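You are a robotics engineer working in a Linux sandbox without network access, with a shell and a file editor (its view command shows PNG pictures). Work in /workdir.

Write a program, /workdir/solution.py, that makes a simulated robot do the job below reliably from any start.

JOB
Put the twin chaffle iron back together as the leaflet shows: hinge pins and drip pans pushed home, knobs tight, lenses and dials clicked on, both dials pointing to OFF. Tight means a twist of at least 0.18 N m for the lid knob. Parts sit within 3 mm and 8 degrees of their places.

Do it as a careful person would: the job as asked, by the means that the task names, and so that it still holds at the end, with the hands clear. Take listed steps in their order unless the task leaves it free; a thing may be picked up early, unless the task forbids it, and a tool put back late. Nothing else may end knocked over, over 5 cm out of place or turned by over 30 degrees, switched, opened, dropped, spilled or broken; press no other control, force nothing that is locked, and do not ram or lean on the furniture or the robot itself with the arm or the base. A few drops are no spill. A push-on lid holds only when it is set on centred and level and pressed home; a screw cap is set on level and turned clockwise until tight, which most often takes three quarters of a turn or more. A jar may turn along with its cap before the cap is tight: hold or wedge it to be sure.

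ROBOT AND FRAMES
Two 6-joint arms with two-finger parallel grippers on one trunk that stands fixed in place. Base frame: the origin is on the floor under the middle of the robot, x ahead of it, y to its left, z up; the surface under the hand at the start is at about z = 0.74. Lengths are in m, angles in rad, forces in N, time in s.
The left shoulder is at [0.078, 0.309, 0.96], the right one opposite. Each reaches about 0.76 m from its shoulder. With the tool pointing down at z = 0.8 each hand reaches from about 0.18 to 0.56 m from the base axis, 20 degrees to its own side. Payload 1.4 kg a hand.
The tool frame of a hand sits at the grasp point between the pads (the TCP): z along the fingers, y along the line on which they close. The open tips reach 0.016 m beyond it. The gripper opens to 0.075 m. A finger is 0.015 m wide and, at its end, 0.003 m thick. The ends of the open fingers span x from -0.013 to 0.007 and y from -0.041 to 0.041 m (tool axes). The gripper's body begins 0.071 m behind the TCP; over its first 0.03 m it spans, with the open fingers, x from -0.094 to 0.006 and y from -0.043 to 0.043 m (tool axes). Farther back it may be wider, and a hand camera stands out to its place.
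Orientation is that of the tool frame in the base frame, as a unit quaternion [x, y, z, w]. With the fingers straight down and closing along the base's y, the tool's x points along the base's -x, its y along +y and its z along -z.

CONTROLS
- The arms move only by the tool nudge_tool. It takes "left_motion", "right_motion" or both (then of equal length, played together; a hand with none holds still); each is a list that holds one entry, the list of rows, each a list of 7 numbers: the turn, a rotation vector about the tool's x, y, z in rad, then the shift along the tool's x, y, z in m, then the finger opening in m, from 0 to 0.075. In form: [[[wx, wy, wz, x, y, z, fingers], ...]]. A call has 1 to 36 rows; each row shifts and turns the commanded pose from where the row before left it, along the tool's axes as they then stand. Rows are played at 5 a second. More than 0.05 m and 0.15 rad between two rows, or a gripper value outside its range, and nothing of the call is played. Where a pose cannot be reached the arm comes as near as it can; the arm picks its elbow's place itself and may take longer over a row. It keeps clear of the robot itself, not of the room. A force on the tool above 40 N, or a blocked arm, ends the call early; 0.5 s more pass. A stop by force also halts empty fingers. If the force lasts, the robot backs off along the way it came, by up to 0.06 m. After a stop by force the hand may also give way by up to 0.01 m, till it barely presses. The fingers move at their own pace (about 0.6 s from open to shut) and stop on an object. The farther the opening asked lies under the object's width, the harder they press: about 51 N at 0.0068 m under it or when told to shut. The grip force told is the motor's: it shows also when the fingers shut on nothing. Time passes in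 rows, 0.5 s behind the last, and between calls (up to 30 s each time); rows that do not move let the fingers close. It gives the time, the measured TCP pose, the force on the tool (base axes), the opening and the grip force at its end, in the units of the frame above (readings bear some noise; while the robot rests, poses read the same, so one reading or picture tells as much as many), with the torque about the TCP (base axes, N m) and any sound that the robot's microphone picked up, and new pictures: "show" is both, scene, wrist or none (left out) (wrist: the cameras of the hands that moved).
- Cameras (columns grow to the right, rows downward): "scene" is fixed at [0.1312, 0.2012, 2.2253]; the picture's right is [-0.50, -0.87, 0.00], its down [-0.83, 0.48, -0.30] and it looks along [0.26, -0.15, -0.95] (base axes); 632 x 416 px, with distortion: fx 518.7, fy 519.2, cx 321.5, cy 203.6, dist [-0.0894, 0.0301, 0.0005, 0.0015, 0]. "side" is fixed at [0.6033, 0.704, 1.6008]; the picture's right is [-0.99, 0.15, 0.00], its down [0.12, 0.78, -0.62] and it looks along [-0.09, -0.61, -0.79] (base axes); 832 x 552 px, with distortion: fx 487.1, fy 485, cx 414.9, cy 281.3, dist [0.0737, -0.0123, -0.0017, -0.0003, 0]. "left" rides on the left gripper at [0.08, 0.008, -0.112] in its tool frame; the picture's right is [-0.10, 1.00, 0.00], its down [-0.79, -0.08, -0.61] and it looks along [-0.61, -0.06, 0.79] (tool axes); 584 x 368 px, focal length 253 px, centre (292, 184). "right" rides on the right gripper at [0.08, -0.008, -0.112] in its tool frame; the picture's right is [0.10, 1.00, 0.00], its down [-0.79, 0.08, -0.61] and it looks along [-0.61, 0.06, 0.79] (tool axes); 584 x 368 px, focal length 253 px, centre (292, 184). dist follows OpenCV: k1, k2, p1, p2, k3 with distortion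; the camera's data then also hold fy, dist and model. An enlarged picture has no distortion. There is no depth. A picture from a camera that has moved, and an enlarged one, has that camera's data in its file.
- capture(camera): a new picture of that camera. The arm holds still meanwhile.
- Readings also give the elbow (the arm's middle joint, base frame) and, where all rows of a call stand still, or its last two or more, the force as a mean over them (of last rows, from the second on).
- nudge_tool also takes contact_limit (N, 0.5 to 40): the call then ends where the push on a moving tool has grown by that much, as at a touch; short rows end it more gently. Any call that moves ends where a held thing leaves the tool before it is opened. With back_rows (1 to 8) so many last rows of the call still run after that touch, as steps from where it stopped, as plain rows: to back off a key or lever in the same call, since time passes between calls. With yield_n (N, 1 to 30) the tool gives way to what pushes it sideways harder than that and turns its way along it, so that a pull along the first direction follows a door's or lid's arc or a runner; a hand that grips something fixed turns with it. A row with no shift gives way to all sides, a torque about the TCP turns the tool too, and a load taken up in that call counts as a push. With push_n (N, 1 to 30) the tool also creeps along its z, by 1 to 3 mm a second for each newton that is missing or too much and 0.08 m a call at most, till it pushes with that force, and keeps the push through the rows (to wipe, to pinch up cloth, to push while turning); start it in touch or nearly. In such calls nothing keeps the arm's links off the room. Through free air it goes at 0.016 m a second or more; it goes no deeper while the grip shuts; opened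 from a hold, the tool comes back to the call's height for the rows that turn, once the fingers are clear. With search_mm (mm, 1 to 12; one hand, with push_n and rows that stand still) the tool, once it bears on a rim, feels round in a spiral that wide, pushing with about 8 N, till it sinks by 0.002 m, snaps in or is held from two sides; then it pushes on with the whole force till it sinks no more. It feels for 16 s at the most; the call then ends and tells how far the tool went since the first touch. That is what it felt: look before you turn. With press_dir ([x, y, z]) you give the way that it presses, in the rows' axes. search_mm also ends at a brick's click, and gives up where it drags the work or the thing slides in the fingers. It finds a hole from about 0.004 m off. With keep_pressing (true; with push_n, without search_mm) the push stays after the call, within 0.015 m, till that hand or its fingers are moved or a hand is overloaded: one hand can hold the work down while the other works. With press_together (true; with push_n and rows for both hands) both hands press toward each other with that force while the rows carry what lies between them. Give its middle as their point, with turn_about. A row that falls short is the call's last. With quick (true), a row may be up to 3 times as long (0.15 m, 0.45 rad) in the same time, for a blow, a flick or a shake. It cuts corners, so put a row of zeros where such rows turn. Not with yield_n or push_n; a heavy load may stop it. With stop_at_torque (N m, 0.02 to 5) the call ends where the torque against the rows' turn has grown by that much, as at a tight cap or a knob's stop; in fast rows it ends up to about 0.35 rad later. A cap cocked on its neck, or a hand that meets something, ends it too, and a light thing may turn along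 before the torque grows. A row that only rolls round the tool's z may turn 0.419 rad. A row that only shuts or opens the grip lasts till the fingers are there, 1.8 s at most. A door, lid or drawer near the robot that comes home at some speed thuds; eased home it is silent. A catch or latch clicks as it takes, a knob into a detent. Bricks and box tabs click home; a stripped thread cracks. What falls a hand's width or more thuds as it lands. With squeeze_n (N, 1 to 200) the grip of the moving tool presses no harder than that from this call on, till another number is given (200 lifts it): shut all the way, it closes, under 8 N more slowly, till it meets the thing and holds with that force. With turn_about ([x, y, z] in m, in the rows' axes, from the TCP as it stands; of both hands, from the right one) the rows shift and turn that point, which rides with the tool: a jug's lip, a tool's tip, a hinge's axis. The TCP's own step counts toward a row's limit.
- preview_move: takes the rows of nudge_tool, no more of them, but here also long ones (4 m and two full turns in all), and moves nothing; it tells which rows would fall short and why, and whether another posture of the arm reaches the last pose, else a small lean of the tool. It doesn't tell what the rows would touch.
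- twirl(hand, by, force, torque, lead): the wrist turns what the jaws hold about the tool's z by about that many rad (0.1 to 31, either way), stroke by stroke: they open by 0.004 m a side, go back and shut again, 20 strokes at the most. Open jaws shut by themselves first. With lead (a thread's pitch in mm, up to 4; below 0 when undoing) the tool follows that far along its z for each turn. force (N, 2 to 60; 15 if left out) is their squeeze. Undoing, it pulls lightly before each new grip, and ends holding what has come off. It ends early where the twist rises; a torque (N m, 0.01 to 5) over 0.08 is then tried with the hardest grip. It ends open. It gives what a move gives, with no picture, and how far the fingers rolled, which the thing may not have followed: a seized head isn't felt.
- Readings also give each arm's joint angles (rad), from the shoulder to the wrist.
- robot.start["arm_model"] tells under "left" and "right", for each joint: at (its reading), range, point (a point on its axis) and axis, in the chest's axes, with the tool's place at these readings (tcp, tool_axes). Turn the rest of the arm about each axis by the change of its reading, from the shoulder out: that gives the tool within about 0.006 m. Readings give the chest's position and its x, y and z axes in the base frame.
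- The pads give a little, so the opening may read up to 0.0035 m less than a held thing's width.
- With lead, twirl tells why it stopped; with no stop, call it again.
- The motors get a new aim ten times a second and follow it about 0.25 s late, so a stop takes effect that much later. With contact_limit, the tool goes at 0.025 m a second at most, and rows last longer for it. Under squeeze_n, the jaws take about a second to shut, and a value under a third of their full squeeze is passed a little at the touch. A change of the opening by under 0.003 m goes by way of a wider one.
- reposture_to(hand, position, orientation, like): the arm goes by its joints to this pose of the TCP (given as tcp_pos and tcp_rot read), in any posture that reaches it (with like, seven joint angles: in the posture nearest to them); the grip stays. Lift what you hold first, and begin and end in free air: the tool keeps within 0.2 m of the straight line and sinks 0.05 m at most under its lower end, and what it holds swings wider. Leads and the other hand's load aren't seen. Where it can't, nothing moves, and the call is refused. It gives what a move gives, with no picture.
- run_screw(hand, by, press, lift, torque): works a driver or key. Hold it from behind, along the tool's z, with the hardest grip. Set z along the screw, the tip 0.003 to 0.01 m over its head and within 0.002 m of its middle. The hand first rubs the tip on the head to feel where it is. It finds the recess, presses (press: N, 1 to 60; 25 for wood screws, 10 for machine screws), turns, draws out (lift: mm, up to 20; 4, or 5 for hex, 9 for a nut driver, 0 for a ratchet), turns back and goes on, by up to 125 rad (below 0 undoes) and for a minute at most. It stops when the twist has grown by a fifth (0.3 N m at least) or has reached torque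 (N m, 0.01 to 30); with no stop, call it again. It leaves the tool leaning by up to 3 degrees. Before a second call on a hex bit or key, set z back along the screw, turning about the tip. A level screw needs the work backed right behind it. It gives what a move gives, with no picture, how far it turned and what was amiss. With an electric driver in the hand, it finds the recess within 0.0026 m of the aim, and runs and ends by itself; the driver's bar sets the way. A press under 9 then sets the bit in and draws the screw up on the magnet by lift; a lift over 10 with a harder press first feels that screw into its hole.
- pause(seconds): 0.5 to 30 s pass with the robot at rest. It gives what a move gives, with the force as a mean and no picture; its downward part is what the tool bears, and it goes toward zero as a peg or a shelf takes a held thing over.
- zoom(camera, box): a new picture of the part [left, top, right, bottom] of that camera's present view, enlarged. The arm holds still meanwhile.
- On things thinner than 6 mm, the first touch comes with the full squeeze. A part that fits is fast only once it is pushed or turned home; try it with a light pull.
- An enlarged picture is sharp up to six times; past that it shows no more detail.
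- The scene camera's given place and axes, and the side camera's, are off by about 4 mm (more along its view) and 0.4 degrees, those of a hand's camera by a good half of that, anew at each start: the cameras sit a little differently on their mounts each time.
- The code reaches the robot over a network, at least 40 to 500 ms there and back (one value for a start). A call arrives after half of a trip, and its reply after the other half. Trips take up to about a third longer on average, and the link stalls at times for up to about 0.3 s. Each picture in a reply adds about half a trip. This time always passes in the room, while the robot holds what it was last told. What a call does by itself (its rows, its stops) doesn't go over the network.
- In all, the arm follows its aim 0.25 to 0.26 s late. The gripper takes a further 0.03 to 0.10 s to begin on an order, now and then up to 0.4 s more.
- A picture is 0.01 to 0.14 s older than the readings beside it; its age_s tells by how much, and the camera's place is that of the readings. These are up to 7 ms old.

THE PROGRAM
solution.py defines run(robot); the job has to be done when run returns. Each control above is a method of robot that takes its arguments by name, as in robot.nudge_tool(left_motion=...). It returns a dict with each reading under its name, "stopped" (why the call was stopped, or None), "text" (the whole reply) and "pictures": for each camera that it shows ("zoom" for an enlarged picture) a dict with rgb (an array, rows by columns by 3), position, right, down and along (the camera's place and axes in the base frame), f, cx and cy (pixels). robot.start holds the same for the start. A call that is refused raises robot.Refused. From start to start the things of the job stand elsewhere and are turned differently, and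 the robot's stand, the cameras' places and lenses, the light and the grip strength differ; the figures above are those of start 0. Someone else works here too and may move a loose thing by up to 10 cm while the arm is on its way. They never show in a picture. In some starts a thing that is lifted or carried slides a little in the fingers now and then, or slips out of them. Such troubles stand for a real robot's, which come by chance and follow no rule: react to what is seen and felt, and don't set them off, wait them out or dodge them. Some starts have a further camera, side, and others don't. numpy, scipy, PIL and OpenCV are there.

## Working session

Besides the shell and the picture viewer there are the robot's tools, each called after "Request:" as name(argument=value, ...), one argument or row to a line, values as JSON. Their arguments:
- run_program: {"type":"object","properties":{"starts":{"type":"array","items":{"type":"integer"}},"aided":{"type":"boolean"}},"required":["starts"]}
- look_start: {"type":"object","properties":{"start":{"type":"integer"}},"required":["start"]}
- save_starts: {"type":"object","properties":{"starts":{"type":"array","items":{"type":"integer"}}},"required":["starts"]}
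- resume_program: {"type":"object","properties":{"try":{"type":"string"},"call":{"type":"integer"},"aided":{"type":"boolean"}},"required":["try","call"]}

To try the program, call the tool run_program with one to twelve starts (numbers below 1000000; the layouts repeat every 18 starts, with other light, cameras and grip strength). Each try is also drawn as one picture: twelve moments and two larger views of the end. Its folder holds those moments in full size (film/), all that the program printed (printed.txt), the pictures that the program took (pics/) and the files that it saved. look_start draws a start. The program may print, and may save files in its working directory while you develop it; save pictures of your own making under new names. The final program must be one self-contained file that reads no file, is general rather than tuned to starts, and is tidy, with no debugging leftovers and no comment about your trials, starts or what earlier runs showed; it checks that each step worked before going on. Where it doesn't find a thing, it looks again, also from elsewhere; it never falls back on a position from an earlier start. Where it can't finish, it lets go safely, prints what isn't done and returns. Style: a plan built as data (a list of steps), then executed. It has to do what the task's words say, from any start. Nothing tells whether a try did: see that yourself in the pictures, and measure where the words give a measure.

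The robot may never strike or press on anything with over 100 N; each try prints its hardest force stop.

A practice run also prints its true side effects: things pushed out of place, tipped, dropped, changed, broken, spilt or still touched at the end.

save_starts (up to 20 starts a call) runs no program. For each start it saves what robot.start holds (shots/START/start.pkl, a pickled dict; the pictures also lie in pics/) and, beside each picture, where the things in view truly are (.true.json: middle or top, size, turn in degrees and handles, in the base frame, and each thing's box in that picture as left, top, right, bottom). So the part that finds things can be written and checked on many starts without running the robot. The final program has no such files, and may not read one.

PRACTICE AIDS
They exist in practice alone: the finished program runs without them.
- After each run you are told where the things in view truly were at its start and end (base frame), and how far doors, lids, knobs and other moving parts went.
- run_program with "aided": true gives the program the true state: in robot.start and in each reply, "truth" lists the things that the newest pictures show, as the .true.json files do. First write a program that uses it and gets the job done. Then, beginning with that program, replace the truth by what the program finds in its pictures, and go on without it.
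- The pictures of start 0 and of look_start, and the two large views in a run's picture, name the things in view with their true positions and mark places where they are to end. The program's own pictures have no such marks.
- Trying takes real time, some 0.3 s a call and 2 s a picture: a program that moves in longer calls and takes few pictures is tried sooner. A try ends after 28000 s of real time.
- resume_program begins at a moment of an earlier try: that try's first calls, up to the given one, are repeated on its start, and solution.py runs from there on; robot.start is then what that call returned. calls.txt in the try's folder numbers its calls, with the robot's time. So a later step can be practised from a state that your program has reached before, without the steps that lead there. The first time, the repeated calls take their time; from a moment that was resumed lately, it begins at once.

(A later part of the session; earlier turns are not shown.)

```bash
cd /workdir; cat src/j_planner.py
```

```text
# ---------------------------------------------------------------- choosing hands, grips and stopovers

@dataclass
class Move:
    """A hand takes a thing to the stopover or, with none, to its seat, by one of its usual grips or of those given."""
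    cost: float
    hand: Hand
    thing: Thing
    grip: int
    stopover: np.ndarray = None
    grips: Grips = None

    @property
    def dragged(self):
        return self.grips is not None and self.grips is self.thing.kind.drags


def cheapest(moves):
    return min((move for move in moves if np.isfinite(move.cost)), key=lambda move: move.cost, default=None)


def sample(costs, below, most):
    """The ranks of so many costs at most, picked evenly from those below a bound."""
    ranks = np.flatnonzero(costs < below)
    return ranks[np.random.default_rng(0).permutation(len(ranks))[:most]]


def swept(shape, *poses):
    """The solid that a shape fills on a straight way through these poses."""
    zone = Shape(1)
    zone.solid(np.vstack([apply(pose, shape.hull) for pose in poses]) / MM)
    return zone, np.eye(4)


def seatings(step):
    """Poses in the base's frame at which a part may be let go, each with a cost."""
    rolls = {0: 0, 60: 1, -60: 1, 30: 4, -30: 4, 15: 4, -15: 4, 45: 4, -45: 4} if step.kind is PIN else {0: 0}
    shorts = (6, 12, 18) if step.finish == "shove" else (0,)
    return [(raised(step.short_of(short * MM, roll * DEG), MM * (step.kind is PAN)), cost + short / 8)
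            for roll, cost in rolls.items() for short in shorts]


def touches(point, way, depth):
    """Poses at which the shut fingertips, reaching this deep below a point, touch it when they come along the way.

    A pose costs more the higher up on the fingers the touch is.
    """
    family = fingertips([point / MM - (0, 0, depth / MM)])
    z, least, most, thick = np.array(FINGER)[::-1].T
    cuts = np.linspace(16, -30, 24)
    outline = np.vstack([np.c_[np.interp(cuts, z, x), side * np.interp(cuts, z, y), cuts]
                         for x, y in ((least, 0 * thick + 3), (most, thick)) for side in (1, -1)]) * MM
    points = apply(family.poses, outline) - point
    ahead = np.where(points[..., 2] < depth, points @ way, -1)
    family.poses[:, :3, 3] -= np.outer(ahead.max(1), way)
    family.costs += (ahead.max(1) - np.where(points[..., 2] < 0, ahead, -1).max(1)) / (2 * MM)
    return family


class Planner:
    """Rates tool poses by costs, which are infinite for those that cannot be taken, and picks the cheapest."""

    def __init__(self, world, hands):
        self.world, self.hands, self.shunned = world, hands, []

    def reach_costs(self, hand, tools):
        """The cost for being near a joint's end or like a pose at which something went wrong."""
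        room = np.minimum(hand.calibration.room(tools), hand.calibration.room(backed(tools, 0.02)) + 0.03)
        costs = np.where(room > 0.007, (0.14 / np.maximum(room, 0.007)) ** 2, np.inf)
        for pose in self.shunned:
            unlike = np.linalg.norm(tools[..., :3, :3] - pose[:3, :3], axis=(-2, -1))
            costs += 8 * np.exp(-(unlike / 0.35) ** 2) * (np.linalg.norm(tools[..., :2, 3] - pose[:2, 3], axis=-1) < 0.04)
        return costs

    def gap_costs(self, tools, openings, solids, costs):
        """Adds the cost for being near the table or these solids, and for having the camera's view blocked by them."""
        costs = costs + np.zeros(len(tools))
        for opening in np.unique(openings):
            pick = np.flatnonzero(np.isfinite(costs) & (openings == opening))
            gaps = self.world.gaps(tools[pick], hand_balls(min(opening, WIDE)), solids, 5 * MM) / MM
            costs[pick] += np.where(gaps > -3.5, np.interp(gaps, (-3.5, -1.5, 0.3, 1, 2, 5), (400, 60, 8, 2.5, 1, 0)), np.inf)
        pick = np.isfinite(costs)
        costs[pick] += np.interp(self.world.gaps(tools[pick], LINE_OF_SIGHT, solids, 5 * MM) / MM, (-8, 4), (5, 0))
        return costs

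    def costs(self, hand, tools, openings, solids, costs=0.0):
        costs = self.gap_costs(tools, openings, solids, costs + self.reach_costs(hand, tools))
        pick = np.flatnonzero(np.isfinite(costs))
        costs[pick[hand.wrist_gaps(tools[pick], solids) < 0.01]] = np.inf
        return costs

    def take_costs(self, hand, thing, pose, costs=0.0, zones=()):
        grips = thing.kind.grips
        return self.costs(hand, pose @ grips.poses, grips.openings, [*self.world.solids(thing), *zones], costs + grips.costs)

    def best_take(self, thing):
        return cheapest(Move(costs.min(), hand, thing, costs.argmin())
                        for hand in self.hands for costs in [self.take_costs(hand, thing, thing.pose)])

    # ---- seats

    def seat_costs(self, hand, step, seats, grips, widths, solids):
        """Costs of putting a part on each of these seats with the grip of the same rank, over the whole way in."""
        base = self.world.base.pose
        entries = step.seat[:3, 3] - step.way * (step.entry + 4) * MM
        starts = seats.copy()
        starts[:, :3, 3] += np.outer((entries - seats[:, :3, 3]) @ step.way, step.way)
        costs = 0.5 * self.costs(hand, base @ starts @ grips, widths, solids)
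        return self.costs(hand, base @ seats @ grips, widths + PLAY, solids, costs)

    def best_seat_costs(self, hand, step, solids):
        """For each grip of a step's part, the cost of its best way into the seat."""
        grips = step.kind.grips
        costs = np.min([cost + self.seat_costs(hand, step, np.tile(seat, (len(grips.poses), 1, 1)), grips.poses, grips.widths, solids)
                        for seat, cost in seatings(step)], axis=0)
        return costs if step.kind.repeat else np.tile(costs.reshape(len(ANY), -1).min(0), len(ANY))

    def best_seat(self, hand, step, near=None):
        """The best seat for the part as the hand now holds it; one that is turned little from a given pose."""
        yaws = [0] if step.kind.repeat else np.arange(0, 360, 5) * DEG
        seats, costs = map(np.array, zip(*[(seat @ turn(2, yaw), cost) for seat, cost in seatings(step) for yaw in yaws]))
        if near is not None:
            costs = costs + 10 * np.linalg.norm((self.world.base.pose @ seats - near)[:, :3, :3], axis=(1, 2))
        costs = costs + self.seat_costs(hand, step, seats, inverse(hand.held), np.full(len(seats), hand.width),
                                        self.world.solids(hand.load))
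        if np.isinf(costs.min()):
            raise Setback(f"the {step} cannot be put in from this grip")
        return seats[costs.argmin()]

    def best_push(self, thing, point, way, distance, depth):
        """The hand and its first pose for pushing a thing at this point by this distance along the way."""
        family, best = touches(point, way, depth), []
        for hand in self.hands:
            costs = family.costs
            for along in (-8 * MM, distance / 2, distance + 3 * MM):
                costs = self.costs(hand, shift(along * way) @ family.poses, family.widths, self.world.solids(thing), costs)
            best.append(Move(costs.min(), hand, thing, costs.argmin()))
        best = cheapest(best)
        if best is None:
            raise Setback(f"the {thing.step} cannot be pushed")
        note("push", best.hand.name, round(best.cost, 1), round(distance / MM, 1))
        return best.hand, family.poses[best.grip]

    def best_stroke(self, thing):
        """The hand and the row of grips, in a round thing's frame, by which it is turned clockwise farthest at a time."""
        grips, best = thing.kind.grips, []
        for hand in self.hands:
            costs = self.costs(hand, thing.pose @ grips.poses, grips.widths + 4 * PLAY, self.world.solids(thing), grips.costs)
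            for count in range(3, 16):
                runs = (np.arange(len(ANY))[:, None] - np.arange(count)) % len(ANY)
                runs = np.arange(len(costs)).reshape(len(ANY), -1)[runs].swapaxes(1, 2).reshape(-1, count)
                scores = costs[runs].max(1) + costs[runs].mean(1) + 40 / (count - 1)
                best.append(Move(scores.min(), hand, thing, runs[scores.argmin()]))
        best = cheapest(best)
        if best is None:
            raise Setback(f"the {thing.step} cannot be turned")
        note("stroke", best.hand.name, round(best.cost, 1), len(best.grip))
        span = (len(best.grip) - 1) * 10
        return best.hand, turn(2, -np.linspace(0, span, math.ceil(span / 7.4) + 1) * DEG) @ grips.poses[best.grip[0]]

    def viewpoints(self, thing):
        """Hands with poses from which they see a thing from above, the best first and each from another side."""
        top = apply(thing.pose, thing.kind.shape.hull).max(0)[2]
        family, choices = grips((np.r_[thing.pose[:2, 3], top + 0.04] / MM, 60, ANY, 0, 0)), []
        for hand in self.hands:
            costs = self.costs(hand, family.poses, family.widths, self.world.solids(), family.costs)
            choices += [(cost, hand, pose) for cost, pose in zip(costs, family.poses) if cost < 20]
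        while choices:
            _, hand, pose = min(choices, key=lambda choice: choice[0])
            yield hand, pose
            choices = [choice for choice in choices if choice[2][:3, 1] @ pose[:3, 1] < 0.6]

    # ---- moves over the table

    def lane(self, step):
        """The room that a part and the hand need before the seat."""
        base = self.world.base.pose
        return swept(step.kind.shape, base @ step.seat, base @ shift(-step.way * (step.entry + 50) * MM) @ step.seat)

    def stopovers(self, thing, zones):
        """Poses on the table where the thing would stand well clear of the edge, of these zones and of all else."""
        x, y, yaw = mesh(np.arange(0.2, 0.66, 0.02), np.arange(-0.6, 0.61, 0.025), np.arange(0, 360, 20) * DEG).T
        poses = flat_pose(x, y, TABLE, yaw)
        corners = thing.kind.shape.hull[:, :2]
        corners = np.vstack([corners[ConvexHull(corners).vertices], [0, 0]])
        free = np.zeros((500, 800), np.uint8)
        cv2.fillConvexPoly(free, ((self.world.top + (0, 0.8)) / (2 * MM))[:, ::-1].astype(np.int32), 1)
        for shape, pose in (*self.world.solids(thing), *zones, *(self.lane(step) for step in PLAN if step.kind is PAN)):
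            cv2.fillConvexPoly(free, cv2.convexHull(((apply(pose, shape.hull)[:, 1::-1] + (0.8, 0)) / (2 * MM)).astype(np.int32)), 0)
        room = cv2.distanceTransform(free, cv2.DIST_L2, 3) * 2 * MM
        outline = np.vstack([corners, 0.5 * (corners + np.roll(corners, 1, 0)), 0.5 * corners])
        cells = ((apply(poses, np.c_[outline, np.zeros(len(outline))])[..., :2] + (0, 0.8)) / (2 * MM)).astype(int)
        return poses[sample(-room[cells[..., 0], cells[..., 1]].min(1), -0.02, 700)]

    def via_stopover(self, thing, takes, gives, zones=()):
        """Good first carries to a stopover, given each hand's costs for taking and for seating by each grip."""
        poses, grips = self.stopovers(thing, zones), thing.kind.grips

        def quick(table):
            """For each stopover, the cost by reach alone."""
            best = np.full(len(poses), np.inf)
            for hand, costs in table.items():
                few = sample(costs, min(costs.min() + 10, 1e3), 30)
                best = np.minimum(best, (costs[few] + self.reach_costs(hand, poses[:, None] @ grips.poses[few])).min(1, initial=np.inf))
            return best

        way = 6 * np.linalg.norm(poses[:, :3, 3] - thing.pose[:3, 3], axis=1)
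        bounds, moves = quick(takes) + np.minimum(quick(gives), 50 + 50 * poses[:, 0, 3]) + way, []
        for i in np.argsort(bounds)[:40]:
            if np.isinf(bounds[i]) or sum(move.cost < 50 for move in moves) > 8:
                break
            onward = min(self.take_costs(hand, thing, poses[i], costs, zones).min() for hand, costs in gives.items())
            for hand, costs in takes.items():
                costs = self.take_costs(hand, thing, poses[i], costs - grips.costs)
                moves.append(Move(8 + costs.min() + min(onward, 50 + 50 * poses[i, 0, 3]) + way[i], hand, thing, costs.argmin(), poses[i]))
        return moves

    def leanings(self, thing, grip, opening):
        """The two most upright poses, each with a cost, at which a thing in this grip touches the table at the origin."""
        poses = hand_turn(0, np.arange(-90, 91, 5) * DEG) @ inverse(grip)
        corners = apply(poses, thing.kind.shape.hull)
        poses[:, :3, 3] -= np.c_[corners.mean(1)[:, :2], corners[..., 2].min(1)]
        costs = self.gap_costs(raised(poses @ grip, TABLE), np.full(len(poses), opening), [], 25 * np.arccos(np.clip(poses[:, 2, 2], -1, 1)))
        return [(costs[i], poses[i]) for i in np.argsort(costs)[:2]]

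    def release(self, hand, thing, grip, opening, poses):
        """The cost of the best of these poses for letting go of a thing in this grip, and that pose."""
        way = 20 * np.linalg.norm((poses - thing.pose)[:, :3, 3], axis=1)
        costs = self.costs(hand, poses @ grip, np.full(len(poses), opening), self.world.solids(thing), way)
        return costs.min(), poses[costs.argmin()]

    def turnovers(self, thing, zones):
        """Carries after which a tumbled thing is let go on the table, as nearly upright as can be."""
        holds, places, moves = thing.kind.holds, self.stopovers(thing, zones), []
        for hand in self.hands:
            takes = self.costs(hand, thing.pose @ holds.poses, holds.openings, self.world.solids(), holds.costs)
            choices = [(takes[grip] + cost, grip, pose) for grip in sample(takes, takes.min() + 30, 150)
                       for cost, pose in self.leanings(thing, holds.poses[grip], holds.openings[grip])]
            for cost, grip, pose in sorted(choices, key=lambda choice: choice[0])[:12]:
                more, pose = self.release(hand, thing, holds.poses[grip], holds.openings[grip], places @ pose)
                moves.append(Move(8 + cost + more, hand, thing, grip, pose, holds))
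        return moves

    def best_aside(self, thing, zones):
        """The carry that takes a thing to the table outside these zones, or None."""
        takes = {hand: self.take_costs(hand, thing, thing.pose) for hand in self.hands}
        moves = self.via_stopover(thing, takes, dict.fromkeys(self.hands, 0 * thing.kind.grips.costs), zones)
        if thing.askew and thing.step is None and all(move.cost > 30 for move in moves):
            moves += self.turnovers(thing, zones)
        return cheapest(moves)

    def best_rest(self, hand):
        """The pose on the table in which the held part is best set down; upright if that can be."""
        thing, grip, opening = hand.load, inverse(hand.held), hand.width + 2 * PLAY
        places = self.stopovers(thing, ())
        for _, lean in [(0, np.eye(4)), *self.leanings(thing, grip, opening)]:
            cost, pose = self.release(hand, thing, grip, opening, places @ lean)
            if np.isfinite(cost):
                return pose
        raise Setback(f"there is no room to set the {thing.kind.name} down")

    def drag_costs(self, hand, thing, solids):
        """The cost of each of a thing's drags, and the way toward the hand's shoulder; shut fingertips have to hook the thing."""
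        drags, way = thing.kind.drags, unit((shoulder(hand.side) - thing.pose[:3, 3]) * (1, 1, 0))
        tools = thing.pose @ drags.poses
        costs = drags.costs + self.reach_costs(hand, tools)
        hooks = np.flatnonzero(np.isfinite(costs) & (drags.widths == 0))
        tips = np.array([apply(tools[hooks], TIPS[None])[:, 0] + length * way for length in np.arange(0, 0.05, 0.002)])
        gaps = thing.kind.shape.distance(apply(inverse(thing.pose), tips.reshape(-1, 3))).reshape(len(tips), -1)
        costs[hooks[gaps.min(0) > 2.5 * MM]] = np.inf
        costs[np.argsort(costs)[2500:]] = np.inf
        return self.gap_costs(tools, drags.openings, [thing.solid, *solids], costs), way

    def drags(self, thing):
        """Ways to slide a thing over free table to where it is easier to grip."""
        drags, solids, moves = thing.kind.drags, self.world.solids(thing), []
        rim = thing.kind.shape.hull * (1, 1, 0) + (0, 0, 8 * MM)
        for hand in self.hands:
            starts, way = self.drag_costs(hand, thing, solids)
            few = np.argsort(starts)[:min(40, np.isfinite(starts).sum())]
            for length, angle in mesh((0.04, 0.07, 0.1), np.arange(0, 360, 20) * DEG) if len(few) else ():
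                path = np.array(line(thing.pose, shift(length * rotation(angle * UP) @ way) @ thing.pose, 6))
                if self.world.gaps(path, np.c_[rim, np.zeros(len(rim))], solids).min() > 6 * MM:
                    costs = starts[few] + 60 * abs(np.linalg.norm(path[-1, :2, 3] - shoulder(hand.side)[:2]) - 0.45)
                    for pose in path[[2, 5]]:
                        costs = costs + self.costs(hand, raised(pose, 3 * MM) @ drags.poses[few], 0 * few, solids) / 4
                    if np.isfinite(costs.min()):
                        onward = min(25, *(self.take_costs(other, thing, path[-1]).min() for other in self.hands))
                        moves.append(Move(12 + costs.min() + onward, hand, thing, few[costs.argmin()], path[-1], drags))
        return moves

    def best_move(self, step, things):
        """The next move that brings one of the things toward the step's seat, or None if none can be moved."""
        seat, moves = (self.world.base.pose @ step.seat)[:3, 3], []
        gives = {thing: {hand: self.best_seat_costs(hand, step, self.world.solids(thing)) for hand in self.hands} for thing in things}
        takes = {thing: {hand: self.take_costs(hand, thing, thing.pose) for hand in self.hands} for thing in things}
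        for thing, hand in itertools.product(things, self.hands):
            costs = takes[thing][hand] + gives[thing][hand] + 10 * np.linalg.norm(thing.pose[:3, 3] - seat)
            moves.append(Move(costs.min(), hand, thing, costs.argmin()))
        if all(move.cost > 16 for move in moves):
            for move in [move for thing in things for move in self.via_stopover(thing, takes[thing], gives[thing])]:
                move.cost += 10 * np.linalg.norm(move.stopover[:3, 3] - seat)
                moves.append(move)
        if step.kind.drags and all(move.cost > 35 for move in moves):
            moves += [move for thing in things if thing.step is None for move in self.drags(thing)]
        return cheapest(moves)

    # ---- where the base stands

    def seat_trouble(self, step):
        """A function that gives the cost of a step's best way in if the base were slid by a given shift."""
        base, grips = self.world.base.pose, step.kind.grips
        solids = [self.world.base.solid, *((done.kind.shape, base @ done.seat) for done in PLAN[:PLAN.index(step)])]
        seats, costs = map(np.array, zip(*seatings(step)))
        tools = ((base @ seats)[:, None] @ grips.poses).reshape(-1, 4, 4)
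        costs = costs[:, None] + self.gap_costs(raised(grips.poses, TABLE), grips.openings, [], grips.costs)
        costs = self.gap_costs(tools, np.tile(grips.widths + PLAY, len(seats)), solids, costs.ravel())
        few = sample(costs, costs.min() + 6, 250)
        back = shift(-base[:3, :3] @ step.way * step.entry * MM)
        return lambda slide: min((costs[few] + self.reach_costs(hand, slide @ tools[few])
                                  + 0.5 * self.reach_costs(hand, slide @ back @ tools[few])).min() for hand in self.hands)

    def take_trouble(self, thing):
        """A function that gives the cost of getting hold of a thing if the base, with its lids on, were slid by a given shift."""
        base, grips, choices = self.world.base.pose, thing.kind.grips, []
        iron = [self.world.base.solid, *((step.kind.shape, base @ step.seat) for step in PLAN if step.kind in (TEAL, YELLOW))]
        for hand in self.hands:
            costs = self.costs(hand, thing.pose @ grips.poses, grips.openings, self.world.fixed, grips.costs)
            few = sample(costs, 40, 60)
            choices.append((thing.pose @ grips.poses[few], costs[few]))
            if thing.kind.drags and thing.pose[0, 3] > base[0, 3]:
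                costs, way = self.drag_costs(hand, thing, self.world.fixed)
                few = sample(costs, costs.min() + 8, 60)
                choices.append((shift(0.045 * way) @ thing.pose @ thing.kind.drags.poses[few], costs[few] + 8))
        tools, costs = map(np.concatenate, zip(*choices))
        balls = hand_balls(grips.openings[0])

        def trouble(slide):
            gaps = self.world.gaps(raised(tools, 0.03), balls, [(shape, raised(slide @ pose, 0.03)) for shape, pose in iron])
            return (costs + np.interp(gaps / MM, (0, 4, 10, 22), (100, 25, 8, 0))).min(initial=np.inf)

        return trouble

    def best_slide(self, steps):
        """The drag of the base after which the seats of these steps and all parts are best in reach; None if it may stay."""
        base, drags = self.world.base, BASE.drags
        troubles = {step: self.seat_trouble(step) for step in steps}
        troubles.update({thing: self.take_trouble(thing) for thing in self.world.loose()})

        def worry(key, slide):
            return min(max(troubles[key](slide) - 4, 0) ** 2 / 8, 100)

        now = {key: worry(key, np.eye(4)) for key in troubles}
        note("trouble", [(key.kind.name, round(float(value))) for key, value in now.items() if value > 0.5])
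        hindrance = {thing: 5 + getattr(self.best_take(thing), "cost", np.inf) for thing in self.world.loose()}
        choices, best = [], Move(sum(now.values()), None, base, 0)
        for slide in [shift(x, y, 0) for x, y in mesh(np.arange(-0.16, 0.05, 0.02), np.arange(-0.24, 0.25, 0.02)) if math.hypot(x, y) > 0.03]:
            in_way = self.world.within(swept(BASE.shape, base.pose, slide @ base.pose))
            cost = 10 + 30 * np.linalg.norm(slide[:3, 3]) + sum(hindrance[thing] for thing in in_way)
            if cost < best.cost and all(BASE.shape.distance(apply(inverse(slide @ base.pose) @ pose, np.linspace(*shape.hull[[0, 4]], 20))).min()
                                        > 0.02 for shape, pose in self.world.fixed):
                choices.append((cost, slide, in_way))
        for cost, slide, in_way in sorted(choices, key=lambda choice: choice[0]):
            for key in sorted(now, key=now.get, reverse=True):
                if cost < best.cost and key not in in_way:
                    cost += worry(key, slide)
            for hand in self.hands if cost < best.cost else ():
                costs = sum(self.reach_costs(hand, pose @ drags.poses) for pose in (base.pose, slide @ base.pose)) + drags.costs
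                best = cheapest([best, Move(cost + costs.min(), hand, base, costs.argmin(), slide @ base.pose, drags)])
        return best if best.hand else None
```

```bash
cd /workdir; cat src/f_parts.py src/f_steps.py src/g_find.py
```

```text
# ---------------------------------------------------------------- the iron, its parts and the hand

WELL, HINGE, POSTS = (74, 14), (90, 72), (28, 120, -82)


def base_shape():
    shape = Shape(4)
    shape.block((-148, 148), (-106, 106), (0, 34))
    shape.paint("black", np.vstack([mesh([0], (-50, 80), [34]), mesh(np.linspace(-140, 140, 9), (-98, 98), [34]),
                                    mesh((-140, 140), (-60, -30, 60), [34])]))
    shape.paint("white", np.vstack([around(9, 42, 4, side * WELL[0], WELL[1]) for side in (1, -1)]))
    shape.paint("table", np.vstack([mesh(np.linspace(-140, 140, 6), (-118, 118), [17]), mesh((-160, 160), (-90, -30, 30, 90), [17])]))
    for side in (1, -1):
        x, y = side * WELL[0], WELL[1]
        shape.barrel((-144, side * 104.2, 31.8), (144, side * 104.2, 31.8), 2)
        shape.barrel((side * 146.2, -102, 31.8), (side * 146.2, 102, 31.8), 2)
        shape.tube(x, y, 53, 60, 34, 50)
        shape.tube(x, y, 0, 19, 34, 42)
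        for radius, z in ((60, 50), (55.4, 50), (53, 47.3), (19, 34), (19, 41), (17.5, 42)):
            shape.circle((x, y, z), radius)
        for hand in (1, -1):
            shape.frame(shape.block((x + 11 * hand, x + 19 * hand), (78, 102), (34, 82)))
            shape.frame(shape.solid([[(x + hand * u, end, z) for u, z in ((9, 34), (9, 47.5), (11.5, 50), (13, 50), (13, 34))]
                                     for end in (-66, -50)]))
            shape.stroke((x + 30 * hand, -106, 10), (x + 30 * hand, -106, 28))
            for face in (11, 19):
                shape.circle((x + face * hand, *HINGE), 3.4, axis=0)
        shape.stroke((x - 30, -106, 28), (x + 30, -106, 28))
        for post in POSTS[:2]:
            shape.tube(side * post, POSTS[2], 0, 3, 34, 43)
            shape.barrel((side * post, POSTS[2], 34), (side * post, POSTS[2], 41), 3)
    return shape


def ring_shape():
    shape = Shape(2)
    shape.tube(0, 0, 20, 29, 0, 7)
    shape.tube(0, 0, 23, 26, 0, 8.5)
    for radius, z in ((29, 0), (29, 7.1), (20.2, 7.1), (20.2, 0)):
        shape.circle((0, 0, z), radius)
    shape.paint("copper", around(24.5, 9, 16))
    shape.paint("table", np.vstack([around(35, 4, 10), around(10, 4, 6)]))
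    return shape


def lower_shape():
    shape = Shape(2.5)
    shape.tube(0, 0, 0, 52, 0, 9)
    shape.tube(0, 0, 48.5, 52, 0, 12)
    for radius, z in ((52, 12), (48.5, 12), (52, 0)):
        shape.circle((0, 0, z), radius)
    shape.frame(shape.block((-8, 8), (-88, -62), (1, 17)))
    shape.frame(shape.block((-6, 6), (-62, -51), (3, 12)))
    shape.paint("black", np.vstack([around(3, 9, 4), around(47, 11, 12), mesh((-4, 4), (-84, -79, -74, -67), [13])]))
    shape.paint("table", np.vstack([around(59, 6, 10), mesh((-16, 16), (-80, -68), [8])]))
    return shape


def upper_shape():
    shape = Shape(2.5)
    for inner, outer, low, high in ((0, 52, 0, 8), (41, 45, 8, 20), (0, 11, 8, 20), (0, 3, 20, 48)):
        shape.tube(0, 0, inner, outer, low, high)
    for radius, z, weight in ((52, 0, 1), (52, 8, 1), (41, 20, 1), (45, 20, 1), (41, 8, 0.5), (45, 8, 0.5), (11, 20, 1),
                              (11, 8, 1), (3, 20, 1), (2.2, 48, 1)):
        shape.circle((0, 0, z), radius, weight)
    shape.barrel((0, 0, 8), (0, 0, 20), 11)
    shape.barrel((0, 0, 21), (0, 0, 46), 3)
    shape.frame(shape.block((-10, 10), (51, 72), (2, 6)))
    shape.paint("black", np.vstack([around(25, 8, 4), around(47, 8, 12), mesh((-6, 0, 6), (61, 68), [6])]))
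    shape.paint("table", np.vstack([around(59, 6, 10), mesh((-16, 16), [66], [4]), mesh((-4, 4), (78, 83), [4])]))
    return shape


def lid_shape(colour):
    shape = Shape(2.5)
    for outer, high in ((59, 14), (56, 18), (52, 21), (17, 30.5)):
        shape.tube(0, 0, 0, outer, 0, high)
    shape.rounded((0, 0, 12.7), 52, 7)
    for radius, z in ((59, 0), (17, 20), (16.2, 30.5), (3.8, 30.5)):
        shape.circle((0, 0, z), radius)
    for radius in (27.4, 29.6, 35.4, 37.6, 43.4, 45.6):
        shape.circle((0, 0, 20.7), radius, 0.4)
    shape.barrel((0, 0, 20), (0, 0, 29.5), 17)
    shape.frame(shape.block((-10, 10), (57, 86), (0, 18)))
    shape.paint(colour, np.vstack([around(52, 20, 12), around(23, 20, 4)]))
    shape.paint("black", mesh((-6, 0, 6), (70, 76, 82), [15]))
    shape.paint("table", np.vstack([around(67, 8, 10), mesh((-19, 19), [78], [9])]))
    return shape


def pin_shape():
    shape = Shape(1.5)
    hexagon = around(8 / math.cos(30 * DEG), 0, 6)
    shape.frame(shape.solid([np.c_[np.full(6, x), hexagon[:, 1], 8 + hexagon[:, 0]] for x in (-31, -13)]))
    shape.solid([np.c_[np.full(6, x), 0.3 * hexagon[:, 1], 8 + 0.3 * hexagon[:, 0]] for x in (-13, 29)])
    shape.barrel((-12, 0, 8), (24, 0, 8), 3)
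    shape.barrel((25, 0, 8), (31, 0, 8), 3, 1)
    shape.stroke((31, -1, 8), (31, 1, 8), 2)
    shape.paint("steel", np.vstack([mesh((-22, -27, -17), (0, -4, 4), [13]), mesh(np.linspace(-7, 24, 9), [0], [9])]))
    shape.paint("table", np.vstack([mesh((-3, 10, 23), (-9, 9), [8]), mesh([-22], (-16, 16), [8]), mesh((-39, 37), (-2, 2), [8])]))
    return shape


def pan_shape():
    shape = Shape(2.5)
    shape.frame(shape.block((-33, 33), (-22, -18), (0, 20)))
    shape.frame(shape.block((-9, 9), (-42, -22), (1, 17)))
    shape.block((-28, 28), (-18, 42), (0, 2))
    for wall in (((-28, -26.5), (-18, 42)), ((26.5, 28), (-18, 42)), ((-28, 28), (40.5, 42)), ((-28, 28), (-18, -16.5))):
        shape.block(*wall, (0, 15.5))
    for z in (1, 15.5):
        shape.stroke((-24, 42, z), (24, 42, z))
        for x in (-28, 28):
            shape.stroke((x, -14, z), (x, 38, z))
    shape.paint("steel", mesh((0, -21, 21), (12, -6, 35), [8]))
    shape.paint("black", np.vstack([mesh((-4, 4), (-38, -32, -26), [12]), mesh((-29, -17, 17, 29), [-20], [12])]))
    shape.paint("table", np.vstack([mesh((-35, 35), (0, 18, 36), [8]), mesh((-18, 0, 18), [49], [8]), mesh((-20, 20), [-35], [8])]))
    return shape


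def can_shape(radius, height, colour):
    shape = Shape(1.2)
    shape.tube(0, 0, 0, radius, 0, height)
    shape.circle((0, 0, 0), radius)
    shape.circle((0, 0, height), radius - 0.3)
    shape.barrel((0, 0, 0), (0, 0, height), radius)
    shape.paint(colour, np.vstack([around(0.2 * radius, height, 2), around(0.7 * radius, height, 10)]))
    shape.paint("table", around(radius + 6, height / 2, 10))
    return shape


def leaflet_shape(width):
    shape = Shape(10)
    shape.solid([[(x, y, z) for x, z in ((-2, 0), (157, 253), (175, 253), (175, 0))] for y in (-width / 2 - 3, width / 2 + 3)])
    return shape


FINGER = ((16, -7, 6, 3.0), (-11, -29.8, 6, 7.6), (-48, -63, 6.5, 22.7), (-71, -84, 6.5, 24.0))


def hand_shape(opening):
    """The fingers (given as cuts across them: z, least and most x, thickness) and the gripper's body."""
    shape = Shape(1.5)
    shape.block((-94, 10), (-62, 62), (-101, -62))
    for side in (1, -1):
        cuts = np.array([[(x, side * (opening / MM / 2 + y), z) for x, y in ((least, 0), (least, 3), (most, thick), (most, 0))]
                         for z, least, most, thick in FINGER])
        shape.solid(cuts[:2])
        shape.solid(cuts[1:])
        for run in (((5.8, 3.1, 15), (6, 7.6, -11), (6.45, 22.65, -48)), ((6, 0.6, 16), (6, 2.2, 16)),
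                    ((5, 0, 16), (-7, -0.1, 16), (-37.4, 1.2, -20), (-66.7, 3.6, -52))):
            run = (np.array(run) + (0, opening / MM / 2, 0)) * (1, side, 1)
            for start, end in zip(run, run[1:]):
                shape.stroke(start, end)
    return shape


LINE_OF_SIGHT = np.array([(80, 0, -112, 30), (56, 0, -78, 18), (36, 0, -50, 8)]) * MM


def hand_balls(opening):
    """Centres and radii of balls that fill the hand, its camera and the wrist, with more margin farther back."""
    balls = [(x, y, -86, 19) for x in (-80, -56, -32, -8) for y in (-32, 0, 32)]
    balls += [(-44, 0, z, 40) for z in (-125, -165, -205)] + [(80, 0, -112, 24), (20, 0, -110, 14), (45, 0, -110, 14)]
    z, least, most, thick = np.array(FINGER)[::-1].T
    for at in (14.4, 10.5, 6, 0.5, -6, -14, -24, -37, -54):
        radius = np.interp(at, z, thick) / 2
        xs = np.linspace(np.interp(at, z, least) + radius, np.interp(at, z, most) - radius, 5 if at > -20 else 4)
        balls += [(x, side * (opening / MM / 2 + radius), at, radius + 0.03 * (14.4 - at)) for x in xs for side in (1, -1)]
    return np.array(balls) * MM


@dataclass
class Grips:
    """Tool poses in a part's frame, with the width that each grips (0 for the shut fingertips) and a cost for being less sure."""
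    poses: np.ndarray
    widths: np.ndarray
    costs: np.ndarray

    @property
    def openings(self):
        return self.widths + 2 * PLAY * (self.widths > 0)


def grips(*families, rolls=(0,), least_tilt=-35):
    """Each family: the point (mm) that the fingertips reach down to, width (mm), headings, lean, cost."""
    rows = []
    for point, width, headings, lean, cost in families:
        heading, tilt, roll = mesh(headings, np.arange(least_tilt, 66, 5), rolls).T
        poses = turn(0, lean * DEG) @ hand_turn(heading * DEG, tilt * DEG) @ turn(2, roll * DEG)
        tips = np.outer(np.clip(tilt / 6.5 - 1, -4, 5) * np.cos(roll * DEG), (1, 0, 0)) + (0, 0, 16)
        poses[:, :3, 3] = (point - np.einsum("nij,nj->ni", poses[:, :3, :3], tips)) * MM
        rows.append(Grips(poses, np.full(len(poses), width * MM), cost + ((tilt - 15) / 40) ** 2 + np.abs(roll) / 90))
    return joined(*rows)


def joined(*rows):
    return Grips(*(np.concatenate([getattr(row, name) for row in rows]) for name in ("poses", "widths", "costs")))


def fingertips(points, cost=0, least_tilt=-35):
    return grips(*((point, 0, ANY, 0, cost) for point in points), rolls=(0, 45, -45, 90, -90), least_tilt=least_tilt)


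def pinches(points, axis, widths, cost=0):
    """Grips at arm's length on a piece that is thin along an axis; they may be askew, for it gives way as the fingers close."""
    family = grips(*((point, width, ANY, 0, cost) for point in points for width in widths), rolls=range(-90, 91, 15), least_tilt=30)
    facing = np.abs(family.poses[:, axis, 1])
    keep = facing > 0.45
    return Grips(family.poses[keep] @ shift(0, 0, 4 * MM), family.widths[keep], (family.costs + 8 * (1 - facing))[keep])


def holds(*sites):
    """Grips from all sides. Each site: the point (mm) that is gripped, the width there, headings and a lean."""
    rows = []
    for point, width, headings, lean in sites:
        heading, tilt, depth = mesh(headings, np.arange(-180, 180, 5), (2, 5)).T
        poses = shift(np.array(point) * MM) @ turn(0, lean * DEG) @ hand_turn(heading * DEG, tilt * DEG)
        poses[:, :3, 3] += poses[:, :3, 2] * (depth[:, None] - 16) * MM
        rows.append(Grips(poses, np.full(len(poses), width * MM), 10 / depth))
    return joined(*rows)


@dataclass(eq=False)
class Kind:
    """A sort of part. The repeat is the turn after which it looks the same; 0 if it is round.

    It is carried by its grips, slid along the table by its drags and turned over by its holds. The heel is the
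    point (mm) at which it is pushed home, and the bore the radius (mm) of a hole in its underside.
    """
    name: str
    shape: Shape
    repeat: float = 0.0
    grips: Grips = None
    drags: Grips = None
    holds: Grips = None
    heel: tuple = None
    bore: float = 0.0

    @property
    def flip(self):
        """The turn that puts it upside down in the same place."""
        return shift(0, 0, self.shape.hull[:, 2].max()) @ turn(1, math.pi)


def can_kind(name, colour, radius, height, depth, bore, repeat=0.0):
    middle = (0, 0, height / 2)
    return Kind(name, can_shape(radius, height, colour), repeat, grips(((0, 0, depth), 2 * radius, ANY, 0, 0)),
                holds=holds((middle, 2 * radius, ANY, 0), (middle, height, ACROSS, 90)), bore=bore)


PLAY = 6 * MM
ANY, ALONG, ACROSS, ASKEW = np.arange(0, 360, 10), (90, 270), (0, 180), (0, 15, 30, 150, 165, 180, 195, 210, 330, 345)
BASE = Kind("base", base_shape(), 2 * math.pi, drags=grips(((0, WELL[1], 38), 42, ALONG, 0, 0)))
RING = Kind("heating ring", ring_shape(), 0, grips(((0, 0, 3.0), 58, ANY, 0, 0)), fingertips([(0, 0, 2.5)]),
            holds(((0, 0, 4), 58, ANY, 0)))
LOWER = Kind("lower plate", lower_shape(), 2 * math.pi,
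             grips(((0, -77, 9.8), 16, ALONG, 0, 0), ((0, -75, 5), 16, ALONG, 0, 0), ((0, -75, 13.8), 26, ACROSS, 0, 4)),
             holds=holds(((0, -76, 9), 16, ALONG, 0)))
UPPER = Kind("upper plate", upper_shape(), 2 * math.pi, grips(((0, 0, 11), 22, ANY, 0, 0)),
             holds=holds(((0, 0, 15), 22, ANY, 0), ((0, 64, 4), 20, ALONG, 0)))
TEAL, YELLOW = (Kind(colour + " lid", lid_shape(colour), 2 * math.pi, grips(((0, 0, 23.5), 34, ANY, 0, 0)),
                     holds=holds(((0, 0, 27), 34, ANY, 0), ((0, 75, 9), 20, ALONG, 0)))
                for colour in ("teal", "yellow"))
PIN = Kind("hinge pin", pin_shape(), 2 * math.pi,
           grips(((-23, 0, 3.5), 18, ACROSS, 0, 0.5), ((-22, 0, 12.6), 18, ALONG, 0, 2),
                 *(((-23, side, 6.3), 16, ACROSS, 30 * side, 0) for side in (1, -1))),
           joined(pinches(mesh((2, 18), [0], [6]), 1, (8, 16, 30)), pinches(mesh((2, 18), [0], [9]), 1, (2, 12), 5),
                  fingertips(mesh((0, 16), (-20, 20), [3]), 8, 30), fingertips(mesh((0, 16), (-13, 13), [7]), 12, 30)),
           holds(((-22, 0, 8), 18, ACROSS, 0)), heel=(-31, 0, 8))
PAN = Kind("drip pan", pan_shape(), 2 * math.pi,
           grips(((0, -33, 5), 18, ALONG, 0, 0), ((0, -29.2, 6), 25.5, ACROSS, 0, 1), ((0, 0, 4), 56, ALONG, 0, 1)),
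           joined(pinches(mesh((-27, 27), (2, 26), [11]), 0, (6, 18)), pinches(mesh([0], [41], [11]), 1, (6, 18)),
                  pinches([(0, -34, 9)], 0, (20, 30)), fingertips([(0, 12, 5)], 3, 30),
                  fingertips([(0, 0, 10), (0, 25, 10), (11, 12, 10), (-11, 12, 10)], 8, 30)),
           holds(((0, -33, 9), 18, ALONG, 0), ((0, 12, 8), 56, ALONG, 0)), heel=(0, -42, 9))
KNOB = can_kind("lid knob", "black", 15, 20, 6, 4.4)
DIAL = can_kind("heat dial", "white", 15, 17.5, 5, 3.6, 2 * math.pi)
LENS = can_kind("lamp lens", "amber", 8, 13.6, 4, 3.6)
CANS, TWO_SIDED = (KNOB, DIAL, LENS), (RING, PIN)


# ---------------------------------------------------------------- the leaflet as a plan

AXLE = np.array([0, 0, 8 * MM])


@dataclass(eq=False)
class Step:
    """One part into one seat. Poses and ways are in the base's frame, lengths in mm.

    The part goes in along its way and first meets the iron when it is `entry` short of the seat; `key` is
    the point of it that has to be lined up best, and it is in when no more than `slack` is left.
    `finish` tells how it is made fast, and it has to end `within` so much of the seat. A pin or a knob
    goes `on` the lid of an earlier step; a plate or a lid lies `over` the part of one.
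    """
    kind: Kind
    where: str
    seat: np.ndarray
    entry: float
    key: tuple
    force: float
    finish: str = "rest"
    way: np.ndarray = field(default_factory=lambda: -UP)
    slack: float = 2.5
    within: float = 2.6
    on: "Step" = None
    over: "Step" = None

    def __str__(self):
        return f"{self.kind.name} ({self.where})"

    def short_of(self, length, roll):
        """The pose of a pin or a pan that has this far to go and is rolled about its way."""
        return shift(-self.way * length) @ self.seat @ shift(AXLE) @ turn(0, roll) @ shift(-AXLE)

    def guided(self, pose):
        """A measured pose of the part, set right by what its seat allows."""
        lying = inverse(self.seat) @ pose
        if self.finish == "shove":
            roll = wrap(6 * math.atan2(lying[2, 1], lying[1, 1])) / 6
            return self.short_of((apply(self.seat, AXLE) - apply(pose, AXLE)) @ self.way, roll * (self.kind is PIN))
        if self.finish == "centre":
            return pose @ turn(2, lying[0, 3] / ((HINGE[0] - WELL[1]) * MM) - yaw_of(lying))
        return self.seat @ turn(2, yaw_of(lying)) if self.finish == "click" else pose

    def leeway(self, base, pose, widely):
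        """The covariance of a part's pose in this seat, before it is looked at."""
        along = np.abs(self.way)
        if self.finish == "shove":
            cover = spread(0.6 + (3 + 4 * widely) * along, 1.3 + 15 * along * (self.kind is PIN), base)
            return carried(cover, apply(pose, AXLE), pose[:3, 3])
        return spread(0.7, 1, base) if self.finish == "click" else spread(2 + 3 * widely + 2 * along, 3 + 2 * widely, base)


def make_plan():
    sides = (("left", -1), ("right", 1))

    def at(x, y, z, yaw=0.0):
        return flat_pose(x * MM, y * MM, z * MM, yaw)

    def in_well(side, z):
        return at(side * WELL[0], WELL[1], z)

    rings = {name: Step(RING, name, in_well(side, 34), 8, (0, 0, 0), 3) for name, side in sides}
    lowers = {name: Step(LOWER, name, in_well(side, 43), 7, (0, -60, 0), 2, over=rings[name]) for name, side in sides}
    uppers = {name: Step(UPPER, name, in_well(side, 55), 25, (0, 68, 2), 2, "centre", within=2.2, over=lowers[name])
              for name, side in sides}
    lids = {name: Step(lid, name, in_well(side, 62.5), 28, (0, 50, 0), 2.5, "centre", within=1.8, over=uppers[name])
            for lid, (name, side) in zip((TEAL, YELLOW), sides)}
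    return [
        *rings.values(), *lowers.values(), *uppers.values(), *lids.values(),
        *(Step(PIN, name, at(side * (WELL[0] + 8.4), HINGE[0], HINGE[1] - 8, (side + 1) * math.pi / 2), 41.6, (29, 0, 8), 3,
               "shove", np.array([-side, 0.0, 0.0]), 3.5, 2.2, lids[name]) for name, side in sides),
        *(Step(KNOB, name, in_well(side, 93), 10, (0, 0, 0), 2.5, "screw", slack=6.5, on=lids[name]) for name, side in sides),
        *(Step(LENS, name, at(side * POSTS[0], POSTS[2], 34), 10, (0, 0, 0), 2.5, "click", slack=4.5) for name, side in sides),
        *(Step(DIAL, name, at(side * POSTS[1], POSTS[2], 34), 10, (0, 0, 0), 2.5, "click", slack=4.5) for name, side in sides),
        *(Step(PAN, name, at(side * WELL[0], -88, 10), 60, (0, 42, 0), 3, "shove", np.array([0.0, 1.0, 0.0]), 3.5, 2.2)
          for name, side in sides),
    ]


PLAN = make_plan()


# ---------------------------------------------------------------- finding things by colour and outline

class Colours:
    """For each pixel of a view, the odds that it shows each paint, judged against the table's colour."""
    PAINTS = {"table": ((0, 0, -0.25), (0.045, 0.055, 0.4)), "black": ((-0.11, -0.19, -1.2), (0.1, 0.11, 0.38)),
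              "steel": ((-0.115, -0.175, -0.25), (0.05, 0.06, 0.35)), "white": ((-0.1, -0.115, 0.27), (0.05, 0.06, 0.22)),
              "copper": ((0.43, 0.5, -0.7), (0.17, 0.17, 0.45)), "amber": ((0.6, 1.1, -0.6), (0.2, 0.35, 0.45)),
              "teal": ((-0.95, -0.15, -0.5), (0.3, 0.12, 0.4)), "yellow": ((0.1, 1.0, -0.3), (0.11, 0.35, 0.4))}
    LOOKS_LIKE = {"black": ("steel", 0.75), "white": ("steel", 0.75), "steel": ("white", 0.9), "amber": ("copper", 0.7),
                  "copper": ("amber", 0.7)}

    def __init__(self, view, reference):
        self.view = view
        small = self.features(cv2.resize(view.rgb, tuple(view.size // 2), interpolation=cv2.INTER_AREA)) - reference
        odds = {name: np.exp(-0.5 * (((small - np.float32(mean)) / np.float32(sd)) ** 2).sum(2)) * float(0.01 / np.prod(sd)) ** 0.3
                for name, (mean, sd) in self.PAINTS.items()}
        total = sum(odds.values()) + 0.002
        odds.update({name: odds[name] + share * odds[other] for name, (other, share) in self.LOOKS_LIKE.items()})
        self.odds = {name: (value / total).astype(np.float32) for name, value in odds.items()}

    @staticmethod
    def features(rgb):
        mix = np.array([[1, -1, 0], [0, 1, -1], [1 / 3, 1 / 3, 1 / 3]], np.float32)
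        return cv2.transform(np.log(rgb.astype(np.float32) + 4), mix)

    def rule_out(self, mask):
        """Nothing more is to be found in these pixels, and a thing may lie next to them."""
        mask = cv2.resize(mask, tuple(self.view.size // 2), interpolation=cv2.INTER_NEAREST) > 0
        for name, odds in self.odds.items():
            odds[mask] = 0.7 if name == "table" else 0.0

    def at(self, colour, points):
        pixels = (self.view.project(points)[0] / 2 - 0.25).astype(np.float32)
        return cv2.remap(self.odds[colour], pixels, None, cv2.INTER_LINEAR)

    def rate(self, shape, poses):
        """How well a shape's spots and its surroundings agree with the picture, at each of the poses."""
        odds = {colour: self.at(colour, apply(poses, points)) for colour, points in shape.spots.items()}
        return (0.3 + 0.7 * odds.pop("table").mean(1)) * np.hstack(list(odds.values())).mean(1)

    def best_place(self, kind, height):
        """The upright pose at this height where the kind's spots agree best, and how well."""
        random = np.random.default_rng(0)
        colour, spots = next(iter(kind.shape.spots.items()))
        seeds = np.argwhere(cv2.blur(self.odds[colour], (3, 3)) > 0.5)[:, ::-1]
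        if not len(seeds):
            return np.eye(4), 0.0
        seeds = self.view.on_plane(seeds[random.integers(len(seeds), size=9000)] * 2 + 0.5, height + spots[0, 2])
        yaws = random.uniform(-math.pi, math.pi, len(seeds))
        draws = np.c_[seeds[:, :2] - apply(turn(2, yaws), spots[:1])[:, 0, :2], yaws]
        scatter = np.r_[[max(3 * MM, 0.08 * kind.shape.radius)] * 2, 10 * DEG]
        for keep in (240, 120, 60, 30, 15, 8, 1):
            scores = self.rate(kind.shape, flat_pose(draws[:, 0], draws[:, 1], height, draws[:, 2]))
            best, scatter = draws[np.argsort(-scores)[:keep]], 0.8 * scatter
            draws = np.vstack([best, np.resize(best, (1500, 3)) + scatter * random.normal(size=(1500, 3))])
        return flat_pose(best[0, 0], best[0, 1], height, best[0, 2]), scores.max()

    def largest(self, colour):
        """The outline, on the table, of the largest patch of this paint."""
        mask = cv2.morphologyEx((cv2.blur(self.odds[colour], (3, 3)) > 0.5).astype(np.uint8), cv2.MORPH_OPEN, np.ones((3, 3)))
        outlines = cv2.findContours(mask, cv2.RETR_EXTERNAL, cv2.CHAIN_APPROX_SIMPLE)[0]
        if not outlines:
            return np.zeros((0, 2))
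        return self.view.on_plane(cv2.convexHull(max(outlines, key=cv2.contourArea))[:, 0] * 2 + 0.5, TABLE)[:, :2]


def darkness(view, pose, radius):
    """How much darker than the face around it a hole of this radius (mm) shows, at about a pose's origin."""
    def shade(middles, radii):
        points = middles[:, None] + np.vstack([around(radius, 0, 16) for radius in radii])
        pixels = view.project(apply(pose, points * MM))[0].astype(np.float32)
        return np.log(np.median(cv2.remap(view.rgb, pixels, None, cv2.INTER_LINEAR)[..., 0], axis=1) + 4)

    return shade(np.zeros((1, 3)), (radius + 1.5, radius + 2.5))[0] - shade(around(1.2, 0, 8), (0.3 * radius, 0.6 * radius)).min()


def pointing(views, pose):
    """A dial's pose turned so that its y axis runs along the red pointer; None if no view shows that from above."""
    angles = np.arange(0, 360, 2) * DEG
    strokes = apply(pose @ turn(2, angles), mesh([0], np.linspace(5, 12, 8), [17.7]) * MM)
    redness = 0
    for view in views:
        pixels = view.project(strokes)[0]
        if view.inside(pixels).all() and unit(view.pose[:3, 3] - strokes[0, 0]) @ pose[:3, 2] > 0.64:
            red = Colours.features(cv2.remap(view.rgb, pixels.astype(np.float32), None, cv2.INTER_LINEAR))[..., 0].mean(1)
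            redness = redness + red - np.median(red)
    if np.max(redness) < 0.07:
        return None
    weight = np.maximum(redness - 0.5 * redness.max(), 0) * (np.abs(wrap(angles - angles[redness.argmax()])) < 30 * DEG)
    return pose @ turn(2, np.angle(weight @ np.exp(1j * angles)))
```

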